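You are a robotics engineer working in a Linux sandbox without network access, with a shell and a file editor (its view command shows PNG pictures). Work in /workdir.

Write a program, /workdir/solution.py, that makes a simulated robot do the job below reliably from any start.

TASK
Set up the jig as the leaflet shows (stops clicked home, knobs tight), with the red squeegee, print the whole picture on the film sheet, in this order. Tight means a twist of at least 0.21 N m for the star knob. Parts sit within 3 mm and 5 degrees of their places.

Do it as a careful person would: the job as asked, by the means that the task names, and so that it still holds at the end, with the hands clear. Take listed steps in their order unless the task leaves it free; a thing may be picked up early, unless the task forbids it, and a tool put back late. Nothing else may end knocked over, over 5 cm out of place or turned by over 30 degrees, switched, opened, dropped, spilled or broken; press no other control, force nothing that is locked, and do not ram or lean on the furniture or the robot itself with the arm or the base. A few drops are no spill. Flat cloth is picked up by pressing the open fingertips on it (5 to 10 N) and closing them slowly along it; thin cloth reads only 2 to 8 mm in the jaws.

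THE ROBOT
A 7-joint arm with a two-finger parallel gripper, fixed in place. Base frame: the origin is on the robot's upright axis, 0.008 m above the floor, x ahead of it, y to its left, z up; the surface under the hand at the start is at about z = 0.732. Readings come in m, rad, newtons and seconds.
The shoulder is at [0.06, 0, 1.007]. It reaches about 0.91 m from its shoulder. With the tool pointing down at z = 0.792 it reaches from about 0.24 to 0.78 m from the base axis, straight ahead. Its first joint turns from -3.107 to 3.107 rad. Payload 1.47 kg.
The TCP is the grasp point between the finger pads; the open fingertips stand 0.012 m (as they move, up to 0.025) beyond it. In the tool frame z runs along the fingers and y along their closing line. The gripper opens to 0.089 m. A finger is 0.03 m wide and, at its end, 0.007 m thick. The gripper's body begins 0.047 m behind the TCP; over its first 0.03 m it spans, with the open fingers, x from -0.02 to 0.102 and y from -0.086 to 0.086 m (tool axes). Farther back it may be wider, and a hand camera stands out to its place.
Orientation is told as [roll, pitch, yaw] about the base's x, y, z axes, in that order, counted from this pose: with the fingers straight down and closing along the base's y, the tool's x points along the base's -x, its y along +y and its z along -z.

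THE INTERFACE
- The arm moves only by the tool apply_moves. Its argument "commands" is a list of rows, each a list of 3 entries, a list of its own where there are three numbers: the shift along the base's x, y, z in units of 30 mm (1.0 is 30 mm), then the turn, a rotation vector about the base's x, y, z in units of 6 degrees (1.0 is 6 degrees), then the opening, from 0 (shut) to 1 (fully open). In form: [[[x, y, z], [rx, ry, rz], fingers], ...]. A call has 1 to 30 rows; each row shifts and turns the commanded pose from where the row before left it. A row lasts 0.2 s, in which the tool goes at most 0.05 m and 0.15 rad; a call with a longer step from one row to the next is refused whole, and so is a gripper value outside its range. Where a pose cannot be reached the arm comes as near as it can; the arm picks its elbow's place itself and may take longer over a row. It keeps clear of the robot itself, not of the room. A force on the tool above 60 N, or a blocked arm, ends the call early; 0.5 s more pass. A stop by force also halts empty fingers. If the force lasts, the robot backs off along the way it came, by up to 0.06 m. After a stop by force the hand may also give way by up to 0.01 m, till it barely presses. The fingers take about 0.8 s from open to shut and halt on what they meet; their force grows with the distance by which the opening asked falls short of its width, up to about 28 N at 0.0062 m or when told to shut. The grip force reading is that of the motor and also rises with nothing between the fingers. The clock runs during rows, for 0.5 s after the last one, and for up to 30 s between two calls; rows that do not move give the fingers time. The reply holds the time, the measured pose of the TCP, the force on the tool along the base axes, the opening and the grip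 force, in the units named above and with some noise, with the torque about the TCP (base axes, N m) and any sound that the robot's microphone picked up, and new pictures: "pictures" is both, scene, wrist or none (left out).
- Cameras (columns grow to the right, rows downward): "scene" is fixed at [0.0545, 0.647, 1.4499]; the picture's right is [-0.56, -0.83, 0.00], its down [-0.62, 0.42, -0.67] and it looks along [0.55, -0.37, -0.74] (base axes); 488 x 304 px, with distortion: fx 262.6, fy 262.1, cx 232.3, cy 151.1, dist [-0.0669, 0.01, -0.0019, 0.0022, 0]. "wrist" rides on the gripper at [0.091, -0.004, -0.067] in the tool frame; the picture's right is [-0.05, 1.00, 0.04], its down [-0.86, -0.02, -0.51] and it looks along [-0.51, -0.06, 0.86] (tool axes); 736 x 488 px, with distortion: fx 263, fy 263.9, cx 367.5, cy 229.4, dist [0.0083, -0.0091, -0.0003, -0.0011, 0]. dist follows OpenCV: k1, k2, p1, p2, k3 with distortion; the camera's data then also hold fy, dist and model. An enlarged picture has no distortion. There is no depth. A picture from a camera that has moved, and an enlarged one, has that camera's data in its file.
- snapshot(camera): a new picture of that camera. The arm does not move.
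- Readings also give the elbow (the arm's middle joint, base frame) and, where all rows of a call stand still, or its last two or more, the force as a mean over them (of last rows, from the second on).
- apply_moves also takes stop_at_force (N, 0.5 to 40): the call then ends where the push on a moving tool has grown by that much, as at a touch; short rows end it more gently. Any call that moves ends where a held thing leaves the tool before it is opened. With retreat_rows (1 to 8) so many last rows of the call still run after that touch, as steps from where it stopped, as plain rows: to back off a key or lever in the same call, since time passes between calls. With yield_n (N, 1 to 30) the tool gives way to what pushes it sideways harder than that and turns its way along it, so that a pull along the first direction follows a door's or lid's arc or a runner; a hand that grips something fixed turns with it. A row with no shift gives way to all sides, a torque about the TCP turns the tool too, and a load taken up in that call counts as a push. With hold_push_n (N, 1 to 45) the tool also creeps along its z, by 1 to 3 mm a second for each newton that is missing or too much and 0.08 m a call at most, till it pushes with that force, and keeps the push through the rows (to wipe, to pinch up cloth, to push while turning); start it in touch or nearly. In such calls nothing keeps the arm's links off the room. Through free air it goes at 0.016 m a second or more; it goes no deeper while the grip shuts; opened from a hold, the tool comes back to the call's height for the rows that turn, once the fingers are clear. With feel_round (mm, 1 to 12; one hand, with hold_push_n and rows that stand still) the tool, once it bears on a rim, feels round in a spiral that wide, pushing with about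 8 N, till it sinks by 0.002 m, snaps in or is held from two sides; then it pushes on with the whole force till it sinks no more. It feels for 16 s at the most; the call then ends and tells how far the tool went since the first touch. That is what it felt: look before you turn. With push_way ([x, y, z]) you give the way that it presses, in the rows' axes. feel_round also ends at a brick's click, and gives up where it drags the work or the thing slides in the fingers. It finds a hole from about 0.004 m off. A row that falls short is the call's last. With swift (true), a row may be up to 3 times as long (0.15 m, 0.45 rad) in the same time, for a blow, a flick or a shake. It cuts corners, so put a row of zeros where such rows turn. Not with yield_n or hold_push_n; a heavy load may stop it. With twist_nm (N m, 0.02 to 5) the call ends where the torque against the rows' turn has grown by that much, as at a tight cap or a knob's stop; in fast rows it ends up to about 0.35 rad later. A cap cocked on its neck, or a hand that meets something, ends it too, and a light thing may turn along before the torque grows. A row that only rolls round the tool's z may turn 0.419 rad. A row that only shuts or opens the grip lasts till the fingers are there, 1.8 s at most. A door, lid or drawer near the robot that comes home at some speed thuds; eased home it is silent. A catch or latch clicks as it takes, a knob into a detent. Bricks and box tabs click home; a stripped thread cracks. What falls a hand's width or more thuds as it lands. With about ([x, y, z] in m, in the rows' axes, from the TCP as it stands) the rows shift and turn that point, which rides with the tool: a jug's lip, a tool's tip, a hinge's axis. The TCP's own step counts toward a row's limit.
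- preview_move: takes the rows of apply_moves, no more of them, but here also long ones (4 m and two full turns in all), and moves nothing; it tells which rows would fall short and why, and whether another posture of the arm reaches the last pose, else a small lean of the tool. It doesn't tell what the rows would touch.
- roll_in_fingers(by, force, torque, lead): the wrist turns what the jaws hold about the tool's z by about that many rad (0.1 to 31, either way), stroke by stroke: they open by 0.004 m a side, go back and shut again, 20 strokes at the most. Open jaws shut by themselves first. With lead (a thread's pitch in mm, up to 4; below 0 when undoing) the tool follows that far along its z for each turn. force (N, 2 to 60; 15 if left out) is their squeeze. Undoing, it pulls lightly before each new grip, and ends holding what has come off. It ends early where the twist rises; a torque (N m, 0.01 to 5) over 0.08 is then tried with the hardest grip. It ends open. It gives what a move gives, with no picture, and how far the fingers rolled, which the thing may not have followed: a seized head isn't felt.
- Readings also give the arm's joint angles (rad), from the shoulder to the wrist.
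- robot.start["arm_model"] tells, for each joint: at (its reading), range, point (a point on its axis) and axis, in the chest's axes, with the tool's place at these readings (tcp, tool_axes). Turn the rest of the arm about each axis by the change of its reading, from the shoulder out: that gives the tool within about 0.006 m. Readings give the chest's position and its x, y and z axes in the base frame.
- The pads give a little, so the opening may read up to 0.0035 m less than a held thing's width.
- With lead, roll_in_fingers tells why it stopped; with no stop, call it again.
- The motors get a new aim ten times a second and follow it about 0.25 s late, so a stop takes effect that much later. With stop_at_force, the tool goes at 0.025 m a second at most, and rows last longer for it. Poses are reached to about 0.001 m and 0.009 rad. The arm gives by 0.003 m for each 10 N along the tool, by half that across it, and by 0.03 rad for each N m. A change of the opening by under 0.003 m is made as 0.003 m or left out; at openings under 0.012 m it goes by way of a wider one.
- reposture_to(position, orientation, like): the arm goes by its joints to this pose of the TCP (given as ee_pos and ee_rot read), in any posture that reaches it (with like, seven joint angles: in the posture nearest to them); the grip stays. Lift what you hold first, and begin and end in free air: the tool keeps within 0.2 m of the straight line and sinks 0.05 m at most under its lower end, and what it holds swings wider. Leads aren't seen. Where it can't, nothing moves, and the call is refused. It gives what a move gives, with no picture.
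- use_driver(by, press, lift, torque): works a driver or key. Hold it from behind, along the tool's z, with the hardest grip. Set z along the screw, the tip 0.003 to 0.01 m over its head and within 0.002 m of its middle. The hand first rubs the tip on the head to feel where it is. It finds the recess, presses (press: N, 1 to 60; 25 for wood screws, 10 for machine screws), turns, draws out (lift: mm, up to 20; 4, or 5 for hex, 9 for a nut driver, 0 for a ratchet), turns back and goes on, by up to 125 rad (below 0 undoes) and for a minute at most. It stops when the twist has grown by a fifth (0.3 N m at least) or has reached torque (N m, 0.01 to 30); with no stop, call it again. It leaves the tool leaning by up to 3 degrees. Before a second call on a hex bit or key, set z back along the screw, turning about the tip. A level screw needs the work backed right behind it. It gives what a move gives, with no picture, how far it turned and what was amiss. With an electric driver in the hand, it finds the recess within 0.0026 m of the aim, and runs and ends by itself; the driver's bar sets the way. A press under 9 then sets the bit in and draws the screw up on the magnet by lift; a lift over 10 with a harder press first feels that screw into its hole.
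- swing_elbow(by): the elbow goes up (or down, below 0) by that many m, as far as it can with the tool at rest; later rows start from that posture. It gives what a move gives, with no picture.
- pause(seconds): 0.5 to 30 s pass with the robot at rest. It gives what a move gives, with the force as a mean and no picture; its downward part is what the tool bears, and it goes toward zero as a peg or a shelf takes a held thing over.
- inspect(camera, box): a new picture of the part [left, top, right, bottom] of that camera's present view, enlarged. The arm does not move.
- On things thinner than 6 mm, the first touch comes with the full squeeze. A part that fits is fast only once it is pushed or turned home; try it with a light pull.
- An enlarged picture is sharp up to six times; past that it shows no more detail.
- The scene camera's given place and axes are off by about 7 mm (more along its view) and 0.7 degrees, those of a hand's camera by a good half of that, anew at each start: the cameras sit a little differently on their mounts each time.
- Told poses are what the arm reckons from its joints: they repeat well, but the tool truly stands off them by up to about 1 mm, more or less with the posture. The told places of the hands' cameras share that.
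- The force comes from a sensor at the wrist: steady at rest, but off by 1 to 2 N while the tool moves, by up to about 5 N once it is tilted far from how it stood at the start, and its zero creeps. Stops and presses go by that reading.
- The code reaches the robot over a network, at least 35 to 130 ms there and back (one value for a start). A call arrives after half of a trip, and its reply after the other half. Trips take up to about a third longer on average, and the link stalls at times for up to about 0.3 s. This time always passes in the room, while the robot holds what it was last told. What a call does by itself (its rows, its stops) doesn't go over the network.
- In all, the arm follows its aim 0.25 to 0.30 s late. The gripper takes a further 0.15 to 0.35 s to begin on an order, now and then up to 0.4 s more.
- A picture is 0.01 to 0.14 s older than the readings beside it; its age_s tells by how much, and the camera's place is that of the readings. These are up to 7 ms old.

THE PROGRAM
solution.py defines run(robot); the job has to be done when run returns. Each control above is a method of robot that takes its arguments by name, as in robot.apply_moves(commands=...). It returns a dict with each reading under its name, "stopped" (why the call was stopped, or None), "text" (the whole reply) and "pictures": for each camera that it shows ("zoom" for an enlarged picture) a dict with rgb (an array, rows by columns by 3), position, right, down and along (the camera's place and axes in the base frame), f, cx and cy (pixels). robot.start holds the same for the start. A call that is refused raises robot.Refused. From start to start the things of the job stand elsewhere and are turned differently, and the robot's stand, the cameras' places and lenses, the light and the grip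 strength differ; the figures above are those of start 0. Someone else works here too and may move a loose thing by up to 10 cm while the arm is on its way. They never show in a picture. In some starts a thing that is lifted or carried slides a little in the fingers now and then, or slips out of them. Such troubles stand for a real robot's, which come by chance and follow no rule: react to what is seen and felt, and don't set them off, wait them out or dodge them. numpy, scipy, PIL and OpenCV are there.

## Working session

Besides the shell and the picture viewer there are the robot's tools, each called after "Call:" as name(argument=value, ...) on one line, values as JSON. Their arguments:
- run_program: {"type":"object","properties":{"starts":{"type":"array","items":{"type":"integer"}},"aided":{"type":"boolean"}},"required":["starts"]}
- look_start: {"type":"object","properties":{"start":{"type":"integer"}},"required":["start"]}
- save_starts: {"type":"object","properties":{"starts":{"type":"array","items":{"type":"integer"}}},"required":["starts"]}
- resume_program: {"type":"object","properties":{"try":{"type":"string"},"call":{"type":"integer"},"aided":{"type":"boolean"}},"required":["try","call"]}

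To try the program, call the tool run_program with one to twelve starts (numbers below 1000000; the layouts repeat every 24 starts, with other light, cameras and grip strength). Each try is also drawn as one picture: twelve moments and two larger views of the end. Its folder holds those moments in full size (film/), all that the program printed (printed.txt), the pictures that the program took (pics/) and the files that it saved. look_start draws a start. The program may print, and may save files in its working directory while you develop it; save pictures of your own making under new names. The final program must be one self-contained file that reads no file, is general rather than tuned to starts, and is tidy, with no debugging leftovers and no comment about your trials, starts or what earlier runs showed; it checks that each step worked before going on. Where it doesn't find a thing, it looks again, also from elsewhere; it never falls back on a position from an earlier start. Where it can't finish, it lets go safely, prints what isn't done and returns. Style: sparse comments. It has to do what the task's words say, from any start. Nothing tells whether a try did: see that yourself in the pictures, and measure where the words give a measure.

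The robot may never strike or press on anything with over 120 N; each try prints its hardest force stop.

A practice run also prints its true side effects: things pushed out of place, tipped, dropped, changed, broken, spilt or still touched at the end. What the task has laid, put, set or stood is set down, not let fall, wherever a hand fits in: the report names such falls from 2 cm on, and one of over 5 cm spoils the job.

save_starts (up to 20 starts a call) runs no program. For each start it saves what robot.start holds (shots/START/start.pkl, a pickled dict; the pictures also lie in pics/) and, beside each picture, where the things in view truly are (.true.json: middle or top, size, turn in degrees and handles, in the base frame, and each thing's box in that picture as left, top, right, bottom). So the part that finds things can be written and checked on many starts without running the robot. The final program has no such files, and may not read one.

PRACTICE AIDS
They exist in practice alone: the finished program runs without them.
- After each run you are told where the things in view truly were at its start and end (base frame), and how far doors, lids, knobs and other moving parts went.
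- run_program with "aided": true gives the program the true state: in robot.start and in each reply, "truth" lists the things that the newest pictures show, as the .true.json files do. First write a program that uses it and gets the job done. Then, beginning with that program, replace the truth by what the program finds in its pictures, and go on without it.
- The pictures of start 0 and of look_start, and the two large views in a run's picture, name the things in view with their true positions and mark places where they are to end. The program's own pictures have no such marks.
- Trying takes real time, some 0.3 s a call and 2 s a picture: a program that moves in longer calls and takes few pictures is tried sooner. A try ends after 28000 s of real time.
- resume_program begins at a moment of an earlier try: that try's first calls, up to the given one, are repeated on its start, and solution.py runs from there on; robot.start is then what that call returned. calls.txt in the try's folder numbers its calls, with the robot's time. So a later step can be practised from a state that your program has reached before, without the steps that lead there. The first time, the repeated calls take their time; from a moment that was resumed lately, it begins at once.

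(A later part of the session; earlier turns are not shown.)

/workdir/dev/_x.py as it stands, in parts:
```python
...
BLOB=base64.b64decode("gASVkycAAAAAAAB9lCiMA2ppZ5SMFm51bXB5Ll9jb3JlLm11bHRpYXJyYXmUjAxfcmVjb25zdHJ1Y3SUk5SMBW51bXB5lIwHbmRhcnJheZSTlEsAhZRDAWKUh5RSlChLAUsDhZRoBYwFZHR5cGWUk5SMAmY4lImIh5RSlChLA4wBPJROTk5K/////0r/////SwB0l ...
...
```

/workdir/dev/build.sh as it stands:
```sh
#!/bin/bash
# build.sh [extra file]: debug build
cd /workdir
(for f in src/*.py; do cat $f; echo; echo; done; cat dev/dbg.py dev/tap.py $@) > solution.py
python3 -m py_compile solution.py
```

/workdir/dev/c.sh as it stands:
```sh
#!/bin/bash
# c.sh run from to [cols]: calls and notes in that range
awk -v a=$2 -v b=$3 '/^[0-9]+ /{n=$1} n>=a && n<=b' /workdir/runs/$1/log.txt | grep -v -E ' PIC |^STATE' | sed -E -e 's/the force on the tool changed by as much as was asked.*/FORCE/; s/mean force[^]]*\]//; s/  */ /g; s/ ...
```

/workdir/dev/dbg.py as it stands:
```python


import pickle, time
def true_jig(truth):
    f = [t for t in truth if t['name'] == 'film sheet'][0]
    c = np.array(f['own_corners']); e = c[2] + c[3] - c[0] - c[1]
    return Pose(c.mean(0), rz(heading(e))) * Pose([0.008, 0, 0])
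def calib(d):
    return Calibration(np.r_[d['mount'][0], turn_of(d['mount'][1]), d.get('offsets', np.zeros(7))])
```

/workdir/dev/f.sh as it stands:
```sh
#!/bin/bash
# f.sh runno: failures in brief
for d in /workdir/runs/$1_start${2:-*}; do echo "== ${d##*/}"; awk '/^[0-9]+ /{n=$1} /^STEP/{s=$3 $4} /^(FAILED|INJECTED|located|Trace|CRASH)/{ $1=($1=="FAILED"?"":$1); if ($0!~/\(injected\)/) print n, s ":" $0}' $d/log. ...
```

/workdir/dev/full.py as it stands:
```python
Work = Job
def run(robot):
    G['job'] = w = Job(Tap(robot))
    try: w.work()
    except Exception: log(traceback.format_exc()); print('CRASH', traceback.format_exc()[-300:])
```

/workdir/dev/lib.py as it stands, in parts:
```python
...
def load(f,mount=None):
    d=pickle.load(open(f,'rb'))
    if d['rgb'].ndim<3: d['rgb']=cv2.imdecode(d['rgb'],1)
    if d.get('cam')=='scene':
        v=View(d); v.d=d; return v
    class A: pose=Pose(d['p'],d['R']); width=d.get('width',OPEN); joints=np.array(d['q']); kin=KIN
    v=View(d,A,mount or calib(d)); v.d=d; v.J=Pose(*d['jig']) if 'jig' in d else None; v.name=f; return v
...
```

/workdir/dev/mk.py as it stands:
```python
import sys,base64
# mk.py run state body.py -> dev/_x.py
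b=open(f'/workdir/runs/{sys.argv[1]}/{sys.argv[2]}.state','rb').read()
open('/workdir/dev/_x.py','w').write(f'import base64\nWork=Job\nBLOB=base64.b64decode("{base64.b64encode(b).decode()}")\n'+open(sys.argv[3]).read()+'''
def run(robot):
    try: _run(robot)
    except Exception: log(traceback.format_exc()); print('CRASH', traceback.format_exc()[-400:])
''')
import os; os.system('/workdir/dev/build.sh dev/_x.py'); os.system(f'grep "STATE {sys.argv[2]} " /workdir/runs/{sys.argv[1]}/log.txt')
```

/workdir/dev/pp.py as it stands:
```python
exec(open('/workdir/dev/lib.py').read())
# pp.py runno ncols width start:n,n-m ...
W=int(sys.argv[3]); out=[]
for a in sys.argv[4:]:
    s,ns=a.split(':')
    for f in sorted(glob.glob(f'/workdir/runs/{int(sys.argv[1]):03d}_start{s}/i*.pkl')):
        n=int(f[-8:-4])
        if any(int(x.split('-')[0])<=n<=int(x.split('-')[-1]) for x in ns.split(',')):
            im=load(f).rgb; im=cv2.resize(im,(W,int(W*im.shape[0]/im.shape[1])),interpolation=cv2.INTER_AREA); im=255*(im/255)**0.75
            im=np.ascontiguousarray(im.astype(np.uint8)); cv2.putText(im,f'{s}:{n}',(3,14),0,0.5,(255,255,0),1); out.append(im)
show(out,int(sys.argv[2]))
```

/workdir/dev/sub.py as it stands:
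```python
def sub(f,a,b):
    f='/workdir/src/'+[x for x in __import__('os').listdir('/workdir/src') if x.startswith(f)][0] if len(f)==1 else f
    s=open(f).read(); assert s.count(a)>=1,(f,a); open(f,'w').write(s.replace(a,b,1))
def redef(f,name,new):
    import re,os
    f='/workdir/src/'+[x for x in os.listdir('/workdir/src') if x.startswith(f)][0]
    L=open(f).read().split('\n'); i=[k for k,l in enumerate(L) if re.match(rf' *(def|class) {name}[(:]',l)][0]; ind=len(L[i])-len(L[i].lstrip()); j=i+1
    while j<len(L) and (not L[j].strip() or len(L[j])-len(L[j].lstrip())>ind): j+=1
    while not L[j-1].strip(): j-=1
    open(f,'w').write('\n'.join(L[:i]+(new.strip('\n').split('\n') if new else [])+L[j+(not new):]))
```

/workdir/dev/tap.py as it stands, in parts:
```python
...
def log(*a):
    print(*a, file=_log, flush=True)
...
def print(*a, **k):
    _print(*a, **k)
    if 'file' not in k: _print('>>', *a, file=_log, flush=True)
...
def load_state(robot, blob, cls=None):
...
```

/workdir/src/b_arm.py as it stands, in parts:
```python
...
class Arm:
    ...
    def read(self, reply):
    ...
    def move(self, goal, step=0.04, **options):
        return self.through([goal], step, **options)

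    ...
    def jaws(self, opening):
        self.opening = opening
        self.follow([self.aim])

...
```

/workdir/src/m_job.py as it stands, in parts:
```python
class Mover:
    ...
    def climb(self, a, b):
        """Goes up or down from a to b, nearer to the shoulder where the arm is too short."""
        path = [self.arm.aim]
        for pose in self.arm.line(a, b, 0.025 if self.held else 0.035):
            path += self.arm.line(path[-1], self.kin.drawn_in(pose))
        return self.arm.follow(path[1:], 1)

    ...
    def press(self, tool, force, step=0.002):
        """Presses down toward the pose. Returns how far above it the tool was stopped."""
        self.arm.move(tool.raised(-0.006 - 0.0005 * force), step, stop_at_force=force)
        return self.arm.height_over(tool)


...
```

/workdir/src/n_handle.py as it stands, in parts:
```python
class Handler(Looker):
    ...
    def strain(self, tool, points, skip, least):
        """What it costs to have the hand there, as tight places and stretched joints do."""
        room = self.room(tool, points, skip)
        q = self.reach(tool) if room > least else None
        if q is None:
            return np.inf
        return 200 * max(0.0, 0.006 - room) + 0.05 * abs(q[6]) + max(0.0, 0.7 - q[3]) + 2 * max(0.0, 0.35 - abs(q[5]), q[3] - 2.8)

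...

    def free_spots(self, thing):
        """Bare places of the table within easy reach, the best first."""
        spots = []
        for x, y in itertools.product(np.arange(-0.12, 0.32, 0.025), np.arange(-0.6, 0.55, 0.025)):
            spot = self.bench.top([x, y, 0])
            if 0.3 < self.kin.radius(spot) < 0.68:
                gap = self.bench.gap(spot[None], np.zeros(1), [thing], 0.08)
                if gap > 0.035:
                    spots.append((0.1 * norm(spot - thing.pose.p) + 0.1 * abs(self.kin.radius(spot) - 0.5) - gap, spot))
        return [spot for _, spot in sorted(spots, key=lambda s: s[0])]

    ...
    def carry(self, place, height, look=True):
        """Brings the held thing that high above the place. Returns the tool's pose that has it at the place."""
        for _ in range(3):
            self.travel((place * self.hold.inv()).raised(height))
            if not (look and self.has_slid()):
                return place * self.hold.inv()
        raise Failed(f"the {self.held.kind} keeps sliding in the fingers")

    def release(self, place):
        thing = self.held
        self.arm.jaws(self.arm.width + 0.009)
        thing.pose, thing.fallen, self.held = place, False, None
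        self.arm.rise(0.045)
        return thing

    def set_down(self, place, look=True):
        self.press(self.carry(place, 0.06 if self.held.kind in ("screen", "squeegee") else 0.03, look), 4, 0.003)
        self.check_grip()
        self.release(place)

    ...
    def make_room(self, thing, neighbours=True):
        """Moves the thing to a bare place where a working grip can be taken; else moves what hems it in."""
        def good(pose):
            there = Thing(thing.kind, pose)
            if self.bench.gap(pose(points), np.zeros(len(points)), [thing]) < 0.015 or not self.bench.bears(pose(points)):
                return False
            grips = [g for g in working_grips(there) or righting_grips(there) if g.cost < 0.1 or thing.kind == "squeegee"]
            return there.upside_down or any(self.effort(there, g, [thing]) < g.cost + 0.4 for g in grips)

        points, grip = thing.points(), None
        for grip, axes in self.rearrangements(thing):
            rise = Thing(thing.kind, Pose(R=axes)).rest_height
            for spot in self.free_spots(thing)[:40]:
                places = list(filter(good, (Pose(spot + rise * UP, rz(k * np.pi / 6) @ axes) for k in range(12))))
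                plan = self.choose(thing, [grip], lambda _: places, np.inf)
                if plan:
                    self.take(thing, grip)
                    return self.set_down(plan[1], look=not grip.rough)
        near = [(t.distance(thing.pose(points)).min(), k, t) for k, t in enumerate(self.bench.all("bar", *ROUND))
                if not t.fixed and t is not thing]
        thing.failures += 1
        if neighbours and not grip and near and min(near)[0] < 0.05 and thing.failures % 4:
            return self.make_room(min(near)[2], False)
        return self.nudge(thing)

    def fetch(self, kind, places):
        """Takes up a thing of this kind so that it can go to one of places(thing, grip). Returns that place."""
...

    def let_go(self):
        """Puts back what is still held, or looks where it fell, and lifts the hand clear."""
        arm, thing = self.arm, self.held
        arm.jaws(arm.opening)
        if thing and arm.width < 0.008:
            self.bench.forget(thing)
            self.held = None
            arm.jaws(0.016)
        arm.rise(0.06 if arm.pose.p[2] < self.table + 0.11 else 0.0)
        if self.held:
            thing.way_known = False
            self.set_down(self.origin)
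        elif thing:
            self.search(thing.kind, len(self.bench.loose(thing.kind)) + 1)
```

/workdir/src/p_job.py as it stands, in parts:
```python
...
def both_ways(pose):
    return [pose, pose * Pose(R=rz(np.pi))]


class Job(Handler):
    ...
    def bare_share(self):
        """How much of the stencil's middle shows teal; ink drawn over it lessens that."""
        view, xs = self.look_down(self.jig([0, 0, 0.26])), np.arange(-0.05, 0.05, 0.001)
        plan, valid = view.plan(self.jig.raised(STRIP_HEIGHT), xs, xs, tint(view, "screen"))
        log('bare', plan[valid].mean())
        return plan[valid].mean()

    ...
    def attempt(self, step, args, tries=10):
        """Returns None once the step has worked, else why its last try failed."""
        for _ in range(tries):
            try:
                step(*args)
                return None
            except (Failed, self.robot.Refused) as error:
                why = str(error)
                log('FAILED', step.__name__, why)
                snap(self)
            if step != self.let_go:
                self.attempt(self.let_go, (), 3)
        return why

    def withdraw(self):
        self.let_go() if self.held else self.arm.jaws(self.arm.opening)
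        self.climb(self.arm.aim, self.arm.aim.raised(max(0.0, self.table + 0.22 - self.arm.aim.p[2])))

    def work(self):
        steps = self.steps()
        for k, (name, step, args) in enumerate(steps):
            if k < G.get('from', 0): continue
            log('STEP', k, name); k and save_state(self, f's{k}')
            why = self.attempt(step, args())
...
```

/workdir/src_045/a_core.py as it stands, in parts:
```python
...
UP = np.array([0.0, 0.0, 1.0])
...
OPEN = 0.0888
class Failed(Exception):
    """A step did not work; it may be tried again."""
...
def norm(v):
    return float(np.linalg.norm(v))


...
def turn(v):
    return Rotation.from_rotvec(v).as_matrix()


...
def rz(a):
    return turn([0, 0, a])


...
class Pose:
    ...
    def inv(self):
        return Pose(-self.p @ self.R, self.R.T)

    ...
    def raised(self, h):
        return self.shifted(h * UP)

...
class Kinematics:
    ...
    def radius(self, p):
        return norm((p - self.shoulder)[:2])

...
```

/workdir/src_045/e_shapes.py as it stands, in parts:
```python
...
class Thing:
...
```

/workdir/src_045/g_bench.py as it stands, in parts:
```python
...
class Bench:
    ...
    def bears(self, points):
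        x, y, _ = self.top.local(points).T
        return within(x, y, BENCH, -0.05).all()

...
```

View /workdir/v/a.png

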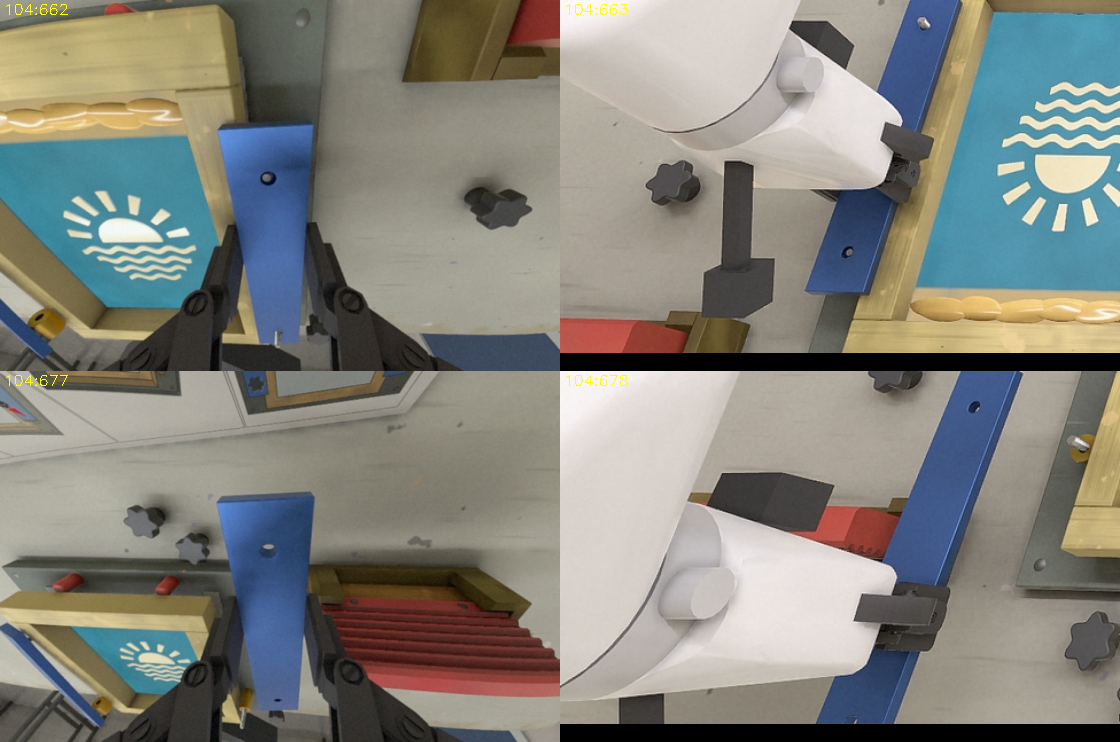

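```bash
cd /workdir && cat > /tmp/t.py <<'EOF'
import pickle,glob,numpy as np,sys
for run,a,b in (('047_start104',500,600),('048_start104',540,660)):
    last=None
    for f in sorted(glob.glob(f'runs/{run}/i*.pkl')):
        n=int(f[-8:-4])
        if not a<=n<=b: continue
        d=pickle.load(open(f,'rb')); p,R=d['jig']
        s=[(t['name'][-6:],((np.array(t['centre'])-p)@R*1000).round().tolist(),t['tilt']) for t in d['truth'] or [] if 'screen' in t['name']]
        if s and s!=last: print(run,n,d['who'][-30:],s); last=s
EOF
python3 /tmp/t.py; dev/c.sh 047_start104 536 553 190; grep -c . runs/047_start104/calls.txt
```

```text
047_start104 509 mount/sits [('screen', [1.0, -0.0, 15.0], 0)]
048_start104 584 nd/search/views_from/look_down [('screen', [6.0, 0.0, 24.0], 4)]
536 901s put_bar/take/travel/jaws n1 p [-28.2 -380. 45.4] F [-0.5 -0.5 -0.2] w54.0 g0.0 
537 902s put_bar/take/travel/climb n2 p [-28.2 -380. 45.5] F [-0.6 -0.6 -0.3] w54.0 g0.0 
fit bar 0.98 1.0 [0.3 0.1 0.] 0.0 T jig [-0.2 0.7 0.3] tilt 0
539 905s put_bar/take n9 stop_at=6 p [-28.4 -380. 7.1] F [-0.6 -0.6 -0.2] w54.0 g0.0
540 906s put_bar/take/jaws n1 p [-28.4 -379.5 7.3] F [-1.1 -0.5 -0.1] w40.1 g27.7 
541 909s put_bar/carry/travel/climb n6 p [-28.3 -379.2 127.5] F [-0.7 -0.4 -2.4] w40.1 g27.8
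542 911s put_bar/carry/travel/glide reposture_to p [0.2 126.2 127.7] F [-0.7 -0.3 -2.4] w40.1 g28.2
543 913s put_bar/carry/travel/climb n3 p [0.2 127. 92.6] F [-0.7 -0.4 -2.3] w40.1 g27.9
fit bar 0.97 0.97 [0.4 0. -0.5] 0.01 T tool [-0.2 -0.3 -0.5] tilt 0
slid 0.0014 T tool [0.1 0. 0.] tilt 0
545 917s put_bar/slip_on/press n12 stop_at=4 p [-0.2 127.4 52.4] F [-0.3 -0.3 -2.3] w40.1 g28.2 stopped in row 12: FORCE
slip_on -0.0008
546 918s put_bar/release/jaws n1 p [-0.3 127.4 52.5] F [-0.6 -0.2 -0.3] w49.7 g0.0 
547 920s put_bar/release/rise n6 p [0.3 126.9 97.6] F [-0.7 -0.3 -0.7] w49.7 g0.1 
548 921s sits/hover/travel/glide reposture_to p [-53.5 115.8 194.8] F [-1.3 -0.6 -0.9] w49.7 g0.1
549 923s sits/hover/travel/jaws n1 p [-53.2 115.8 194.8] F [-0.9 -0.3 -0.5] w88.3 g0.1 
550 924s sits/hover/travel/climb n2 p [-53.3 115.8 194.8] F [-1.1 -0.5 -0.7] w88.3 g0.1
sits bar 0.98 0.0006 T jig [0.5 -0.7 -0.7] tilt 0
STEP 10 bar 2
552 926s put_bar/find/look_down/hover/travel/glide/glide reposture_to p [29.5 -137.2 194.3] F [-1.4 -0.3 -0.9] w88.3 g0.1
553 928s put_bar/find/look_down/hover/travel/glide/glide reposture_to p [-49. -431.4 169.3] F [-1.2 -0.3 -0.9] w88.3 g0.2
1667
```

```bash
cd /workdir && python3 dev/pp.py 047 3 420 104:551,566,574; dev/c.sh 047_start104 554 565 150
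```

```text
554 930s put_bar/find/look_down/hover/travel/climb n2 p [-50.5 -433.6 169.1] F [-1. -0.3 -0.6] w88.3 g0.0 
fit bar 0.97 1.0 [0.2 -0. 0.] 0.0 T jig [0.3 0.7 0.3] tilt 0
557 934s put_bar/take/travel/glide reposture_to p [-13.2 -473.6 44.9] F [-0.9 -0.3 -0.4] w88.3 g0.0
558 936s put_bar/take/travel/jaws n1 p [-13.3 -473.9 45.1] F [-0.9 -0.5 -0.3] w54.5 g0.1 
559 937s put_bar/take/travel/climb n2 p [-13.4 -474. 45.1] F [-0.7 -0.6 -0.1] w54.5 g0.0 
fit bar 0.97 1.0 [-0.3 0.3 0.] 0.0 T jig [0.3 0.2 0.3] tilt 0
561 939s put_bar/take n9 stop_at=6 p [-13.2 -473.6 7.5] F [-0.8 -0.5 -0.3] w54.5 g0.0
562 941s put_bar/take/jaws n1 p [-13.1 -473.3 7.7] F [-1.7 0.2 -0.3] w40.1 g27.8 
563 944s put_bar/carry/travel/climb n6 p [-13.6 -473.7 127.] F [-0.9 -0.2 -2.4] w40.1 g28.1
INJECTED bar 7 9
565 948s put_bar/carry/travel/glide reposture_to p [-0.4 -127.5 127.2] F [-0.8 -0.3 -0.4] w0.0 g21.2 
FAILED mount the arm did not arrive (the held thing left the tool (injected))
```

View /workdir/v/a.png

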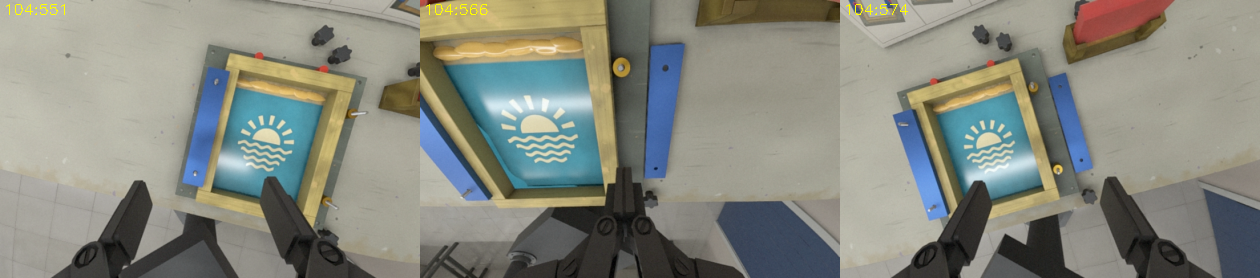

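```bash
cd /workdir && ls runs/048_start104/i*.pkl | head -14 | sed 's/.*i0//; s/.pkl//' | tr '\n' ' '; python3 dev/pp.py 048 3 420 104:$(ls runs/048_start104/i*.pkl | sed 's/.*i0//; s/.pkl//' | sed -n '1p;3p;8p' | paste -sd,)
```

```text
555 556 559 562 565 568 571 574 575 584 587 590 593 596 
```

View /workdir/v/a.png

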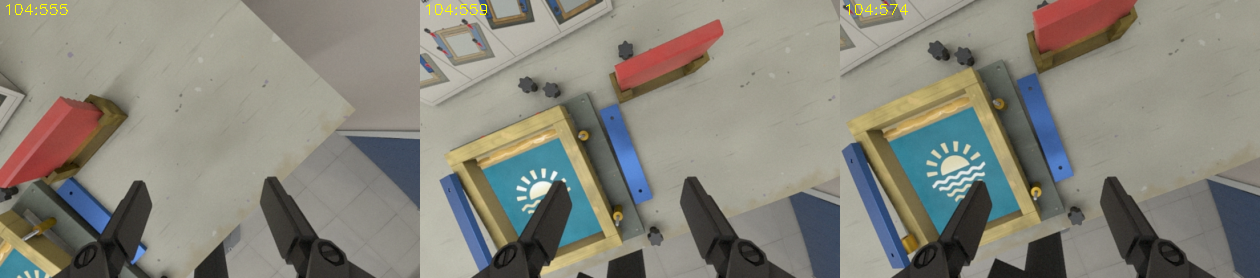

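```bash
cd /workdir && cat > /tmp/e.py <<'EOF'
exec(open('dev/sub.py').read())
redef('n','free_spots','''
    def free_places(self, thing, axes):
        """For each bare spot of the table within easy reach, the best first: the poses that the thing has room in there."""
        def has_room(pose):
            return self.bench.gap(pose(points), np.zeros(len(points)), [thing]) > 0.015 and self.bench.bears(pose(points))

        spots, points, rise = [], thing.points(), Thing(thing.kind, Pose(R=axes)).rest_height
        for x, y in itertools.product(np.arange(-0.12, 0.32, 0.025), np.arange(-0.6, 0.55, 0.025)):
            spot = self.bench.top([x, y, 0])
            if 0.3 < self.kin.radius(spot) < 0.68:
                gap = self.bench.gap(spot[None], np.zeros(1), [thing], 0.08)
                if gap > 0.035:
                    spots.append((0.1 * norm(spot - thing.pose.p) + 0.1 * abs(self.kin.radius(spot) - 0.5) - gap, spot))
        for _, spot in sorted(spots, key=lambda s: s[0])[:40]:
            yield list(filter(has_room, (Pose(spot + rise * UP, rz(k * np.pi / 6) @ axes) for k in range(12))))
''')
sub('n','''            if self.bench.gap(pose(points), np.zeros(len(points)), [thing]) < 0.015 or not self.bench.bears(pose(points)):
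                return False
''','')
sub('n','''            rise = Thing(thing.kind, Pose(R=axes)).rest_height
            for spot in self.free_spots(thing)[:40]:
                places = list(filter(good, (Pose(spot + rise * UP, rz(k * np.pi / 6) @ axes) for k in range(12))))
''','''            for places in self.free_places(thing, axes):
                places = list(filter(good, places))
''')
sub('n','''    def let_go(self):''','''    def put_aside(self):
        """Sets the held thing down where it was taken, or else at a bare place."""
        thing, points = self.held, self.hand.points(self.arm.width + 0.007)
        thing.way_known = False
        for place in itertools.chain([self.origin], *self.free_places(thing, self.origin.R)):
            if self.strain(place * self.hold.inv(), points, [thing], 0.0005) < np.inf:
                return self.set_down(place)
        raise Failed(f"no place to set the {thing.kind} down")

    def let_go(self):''')
sub('n','''            thing.way_known = False
            self.set_down(self.origin)
''','''            self.put_aside()
''')
sub('p','''            if step != self.let_go:
                self.attempt(self.let_go, (), 3)
''','''            if step != self.let_go and self.attempt(self.let_go, (), 3) and self.held:
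                break
''')
redef('p','withdraw','''
    def withdraw(self):
        """Lowers what is still held till it rests, lets go and lifts the hand clear."""
        arm = self.arm
        if self.held:
            self.press(arm.aim.raised(self.table - arm.aim.p[2]), 4, 0.005)
            self.release(arm.pose * self.hold)
        self.climb(arm.aim, arm.aim.raised(max(0.0, self.table + 0.22 - arm.aim.p[2])))
''')
EOF
python3 /tmp/e.py
cat > /tmp/body.py <<'EOF'
def _run(robot):
    w=load_state(robot,BLOB); w.bare=w.bare_share()
    place=w.fetch("squeegee", lambda thing, grip: both_ways(w.jig * Pose([0.108, 0, 0.0545])))
    p=Pose(w.jig([0.165,0,0.085]), turn(0.45*w.jig.R[:,1])@place.R)
    w.arm.move(w.carry(place,0.06).raised(0.06)); w.arm.move(p*w.hold.inv(),0.01,rest=2); w.arm.jaws(OPEN); w.arm.rise(0.07); w.arm.jaws(0); w.let_go()
    log('STEP',16,'print'); print(w.attempt(w.print_picture,(),3))
EOF
python3 dev/mk.py 040_start20 s16 /tmp/body.py
```

```text
STATE s16 after call 476
```

Call:
resume_program(try="040_start20", call=476, aided=true)

```text
start 20: the program ran to its end; ended at 1593 s after 106 calls; force stops 0; side effects: none; picture: runs/049_start20/film.png
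truly, at the start (base frame, m): teal printing screen middle [0.474, 0.338, 0.756], turned 151.0 degrees; brass spacer middle [0.386, -0.461, 0.757], turned 19.0 degrees; brass spacer middle [0.381, -0.355, 0.757], turned -39.0 degrees; brass spacer middle [0.361, -0.328, 0.757], turned -88.0 degrees; brass spacer middle [0.487, -0.318, 0.757], turned 132.0 degrees; clamp bar middle [0.428, -0.394, 0.748], turned -69.0 degrees; clamp bar middle [0.488, -0.552, 0.748], turned -87.0 degrees; register stop middle [0.478, -0.242, 0.752], turned -75.0 degrees; register stop middle [0.313, -0.33, 0.752], turned 177.0 degrees; register stop middle [0.36, -0.273, 0.752], turned 41.0 degrees; star knob middle [0.737, -0.188, 0.757], turned 83.0 degrees; star knob middle [0.551, -0.313, 0.757], turned -17.0 degrees; star knob middle [0.409, -0.241, 0.757], turned -159.0 degrees; red squeegee middle [0.634, -0.311, 0.801], turned -87.0 degrees; film sheet middle [0.466, -0.019, 0.762], its own corners [[0.352, 0.06, 0.762], [0.36, -0.109, 0.762], [0.58, -0.098, 0.762], [0.572, 0.071, 0.762]], 100% lying open
truly, at the end (base frame, m): teal printing screen middle [0.474, -0.019, 0.776], turned -87.0 degrees; clamp bar middle [0.469, 0.108, 0.793], turned -87.0 degrees; clamp bar middle [0.481, -0.145, 0.793], turned -87.0 degrees; register stop middle [0.624, 0.049, 0.772], turned 112.0 degrees; register stop middle [0.63, -0.071, 0.772], turned -129.0 degrees; star knob middle [0.383, 0.104, 0.811], turned 84.0 degrees; star knob middle [0.565, -0.141, 0.811], turned 93.0 degrees; star knob middle [0.396, -0.15, 0.811], turned 149.0 degrees; star knob middle [0.553, 0.112, 0.811], turned -169.0 degrees; red squeegee middle [0.634, -0.31, 0.801], turned -87.0 degrees; film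 sheet middle [0.466, -0.019, 0.762], its own corners [[0.352, 0.06, 0.762], [0.36, -0.109, 0.762], [0.58, -0.098, 0.762], [0.572, 0.071, 0.762]], 100% lying open; leaflet middle [0.847, 0.08, 0.876], turned -72.0 degrees
None
```

```bash
cd /workdir && dev/f.sh 049; grep -E "nudge|take/jaws" runs/049_start20/log.txt | grep -v travel | sed -E 's/ q \[[^]]*\]//; s/ r \[[^]]*\]//; s/ T \[[^]]*\]//' | cut -c1-160; python3 dev/final.py; wc solution.py
```

```text
== 049_start20
521 :located squeegee 0.62 5 [228. -2. -6.] [ 1. 0. -0.02]  [-0.8 -1. -2.1] tilt 180
490 1440s take/jaws  command=1 p [ 144.8 -300.2   80.8] F [-0.4 -0.2  0.2] w22.0 g28.0 mean force: [-0.43, -0.21, 0.05]
531 1498s print_picture/make_room/take/jaws  command=1 p [242.9 -21.5  22.8] F [-0.4 -0.4  0.2] w71.2 g27.2 mean force: [-0.08, -0.24, 0.11]
555 1534s print_picture/take/jaws  command=1 p [ 52.1 295.4  60.2] F [-0.1 -0.1  0.3] w22.0 g27.8 mean force: [0.01, -0.04, 0.1]
undefined set()
unused []
lines 2130 longest 136
  2130  12576 104746 solution.py
```

```bash
cd /workdir && rm -rf src_049 && cp -r src src_049 && dev/build.sh dev/full.py
```

```text
(no output)
```

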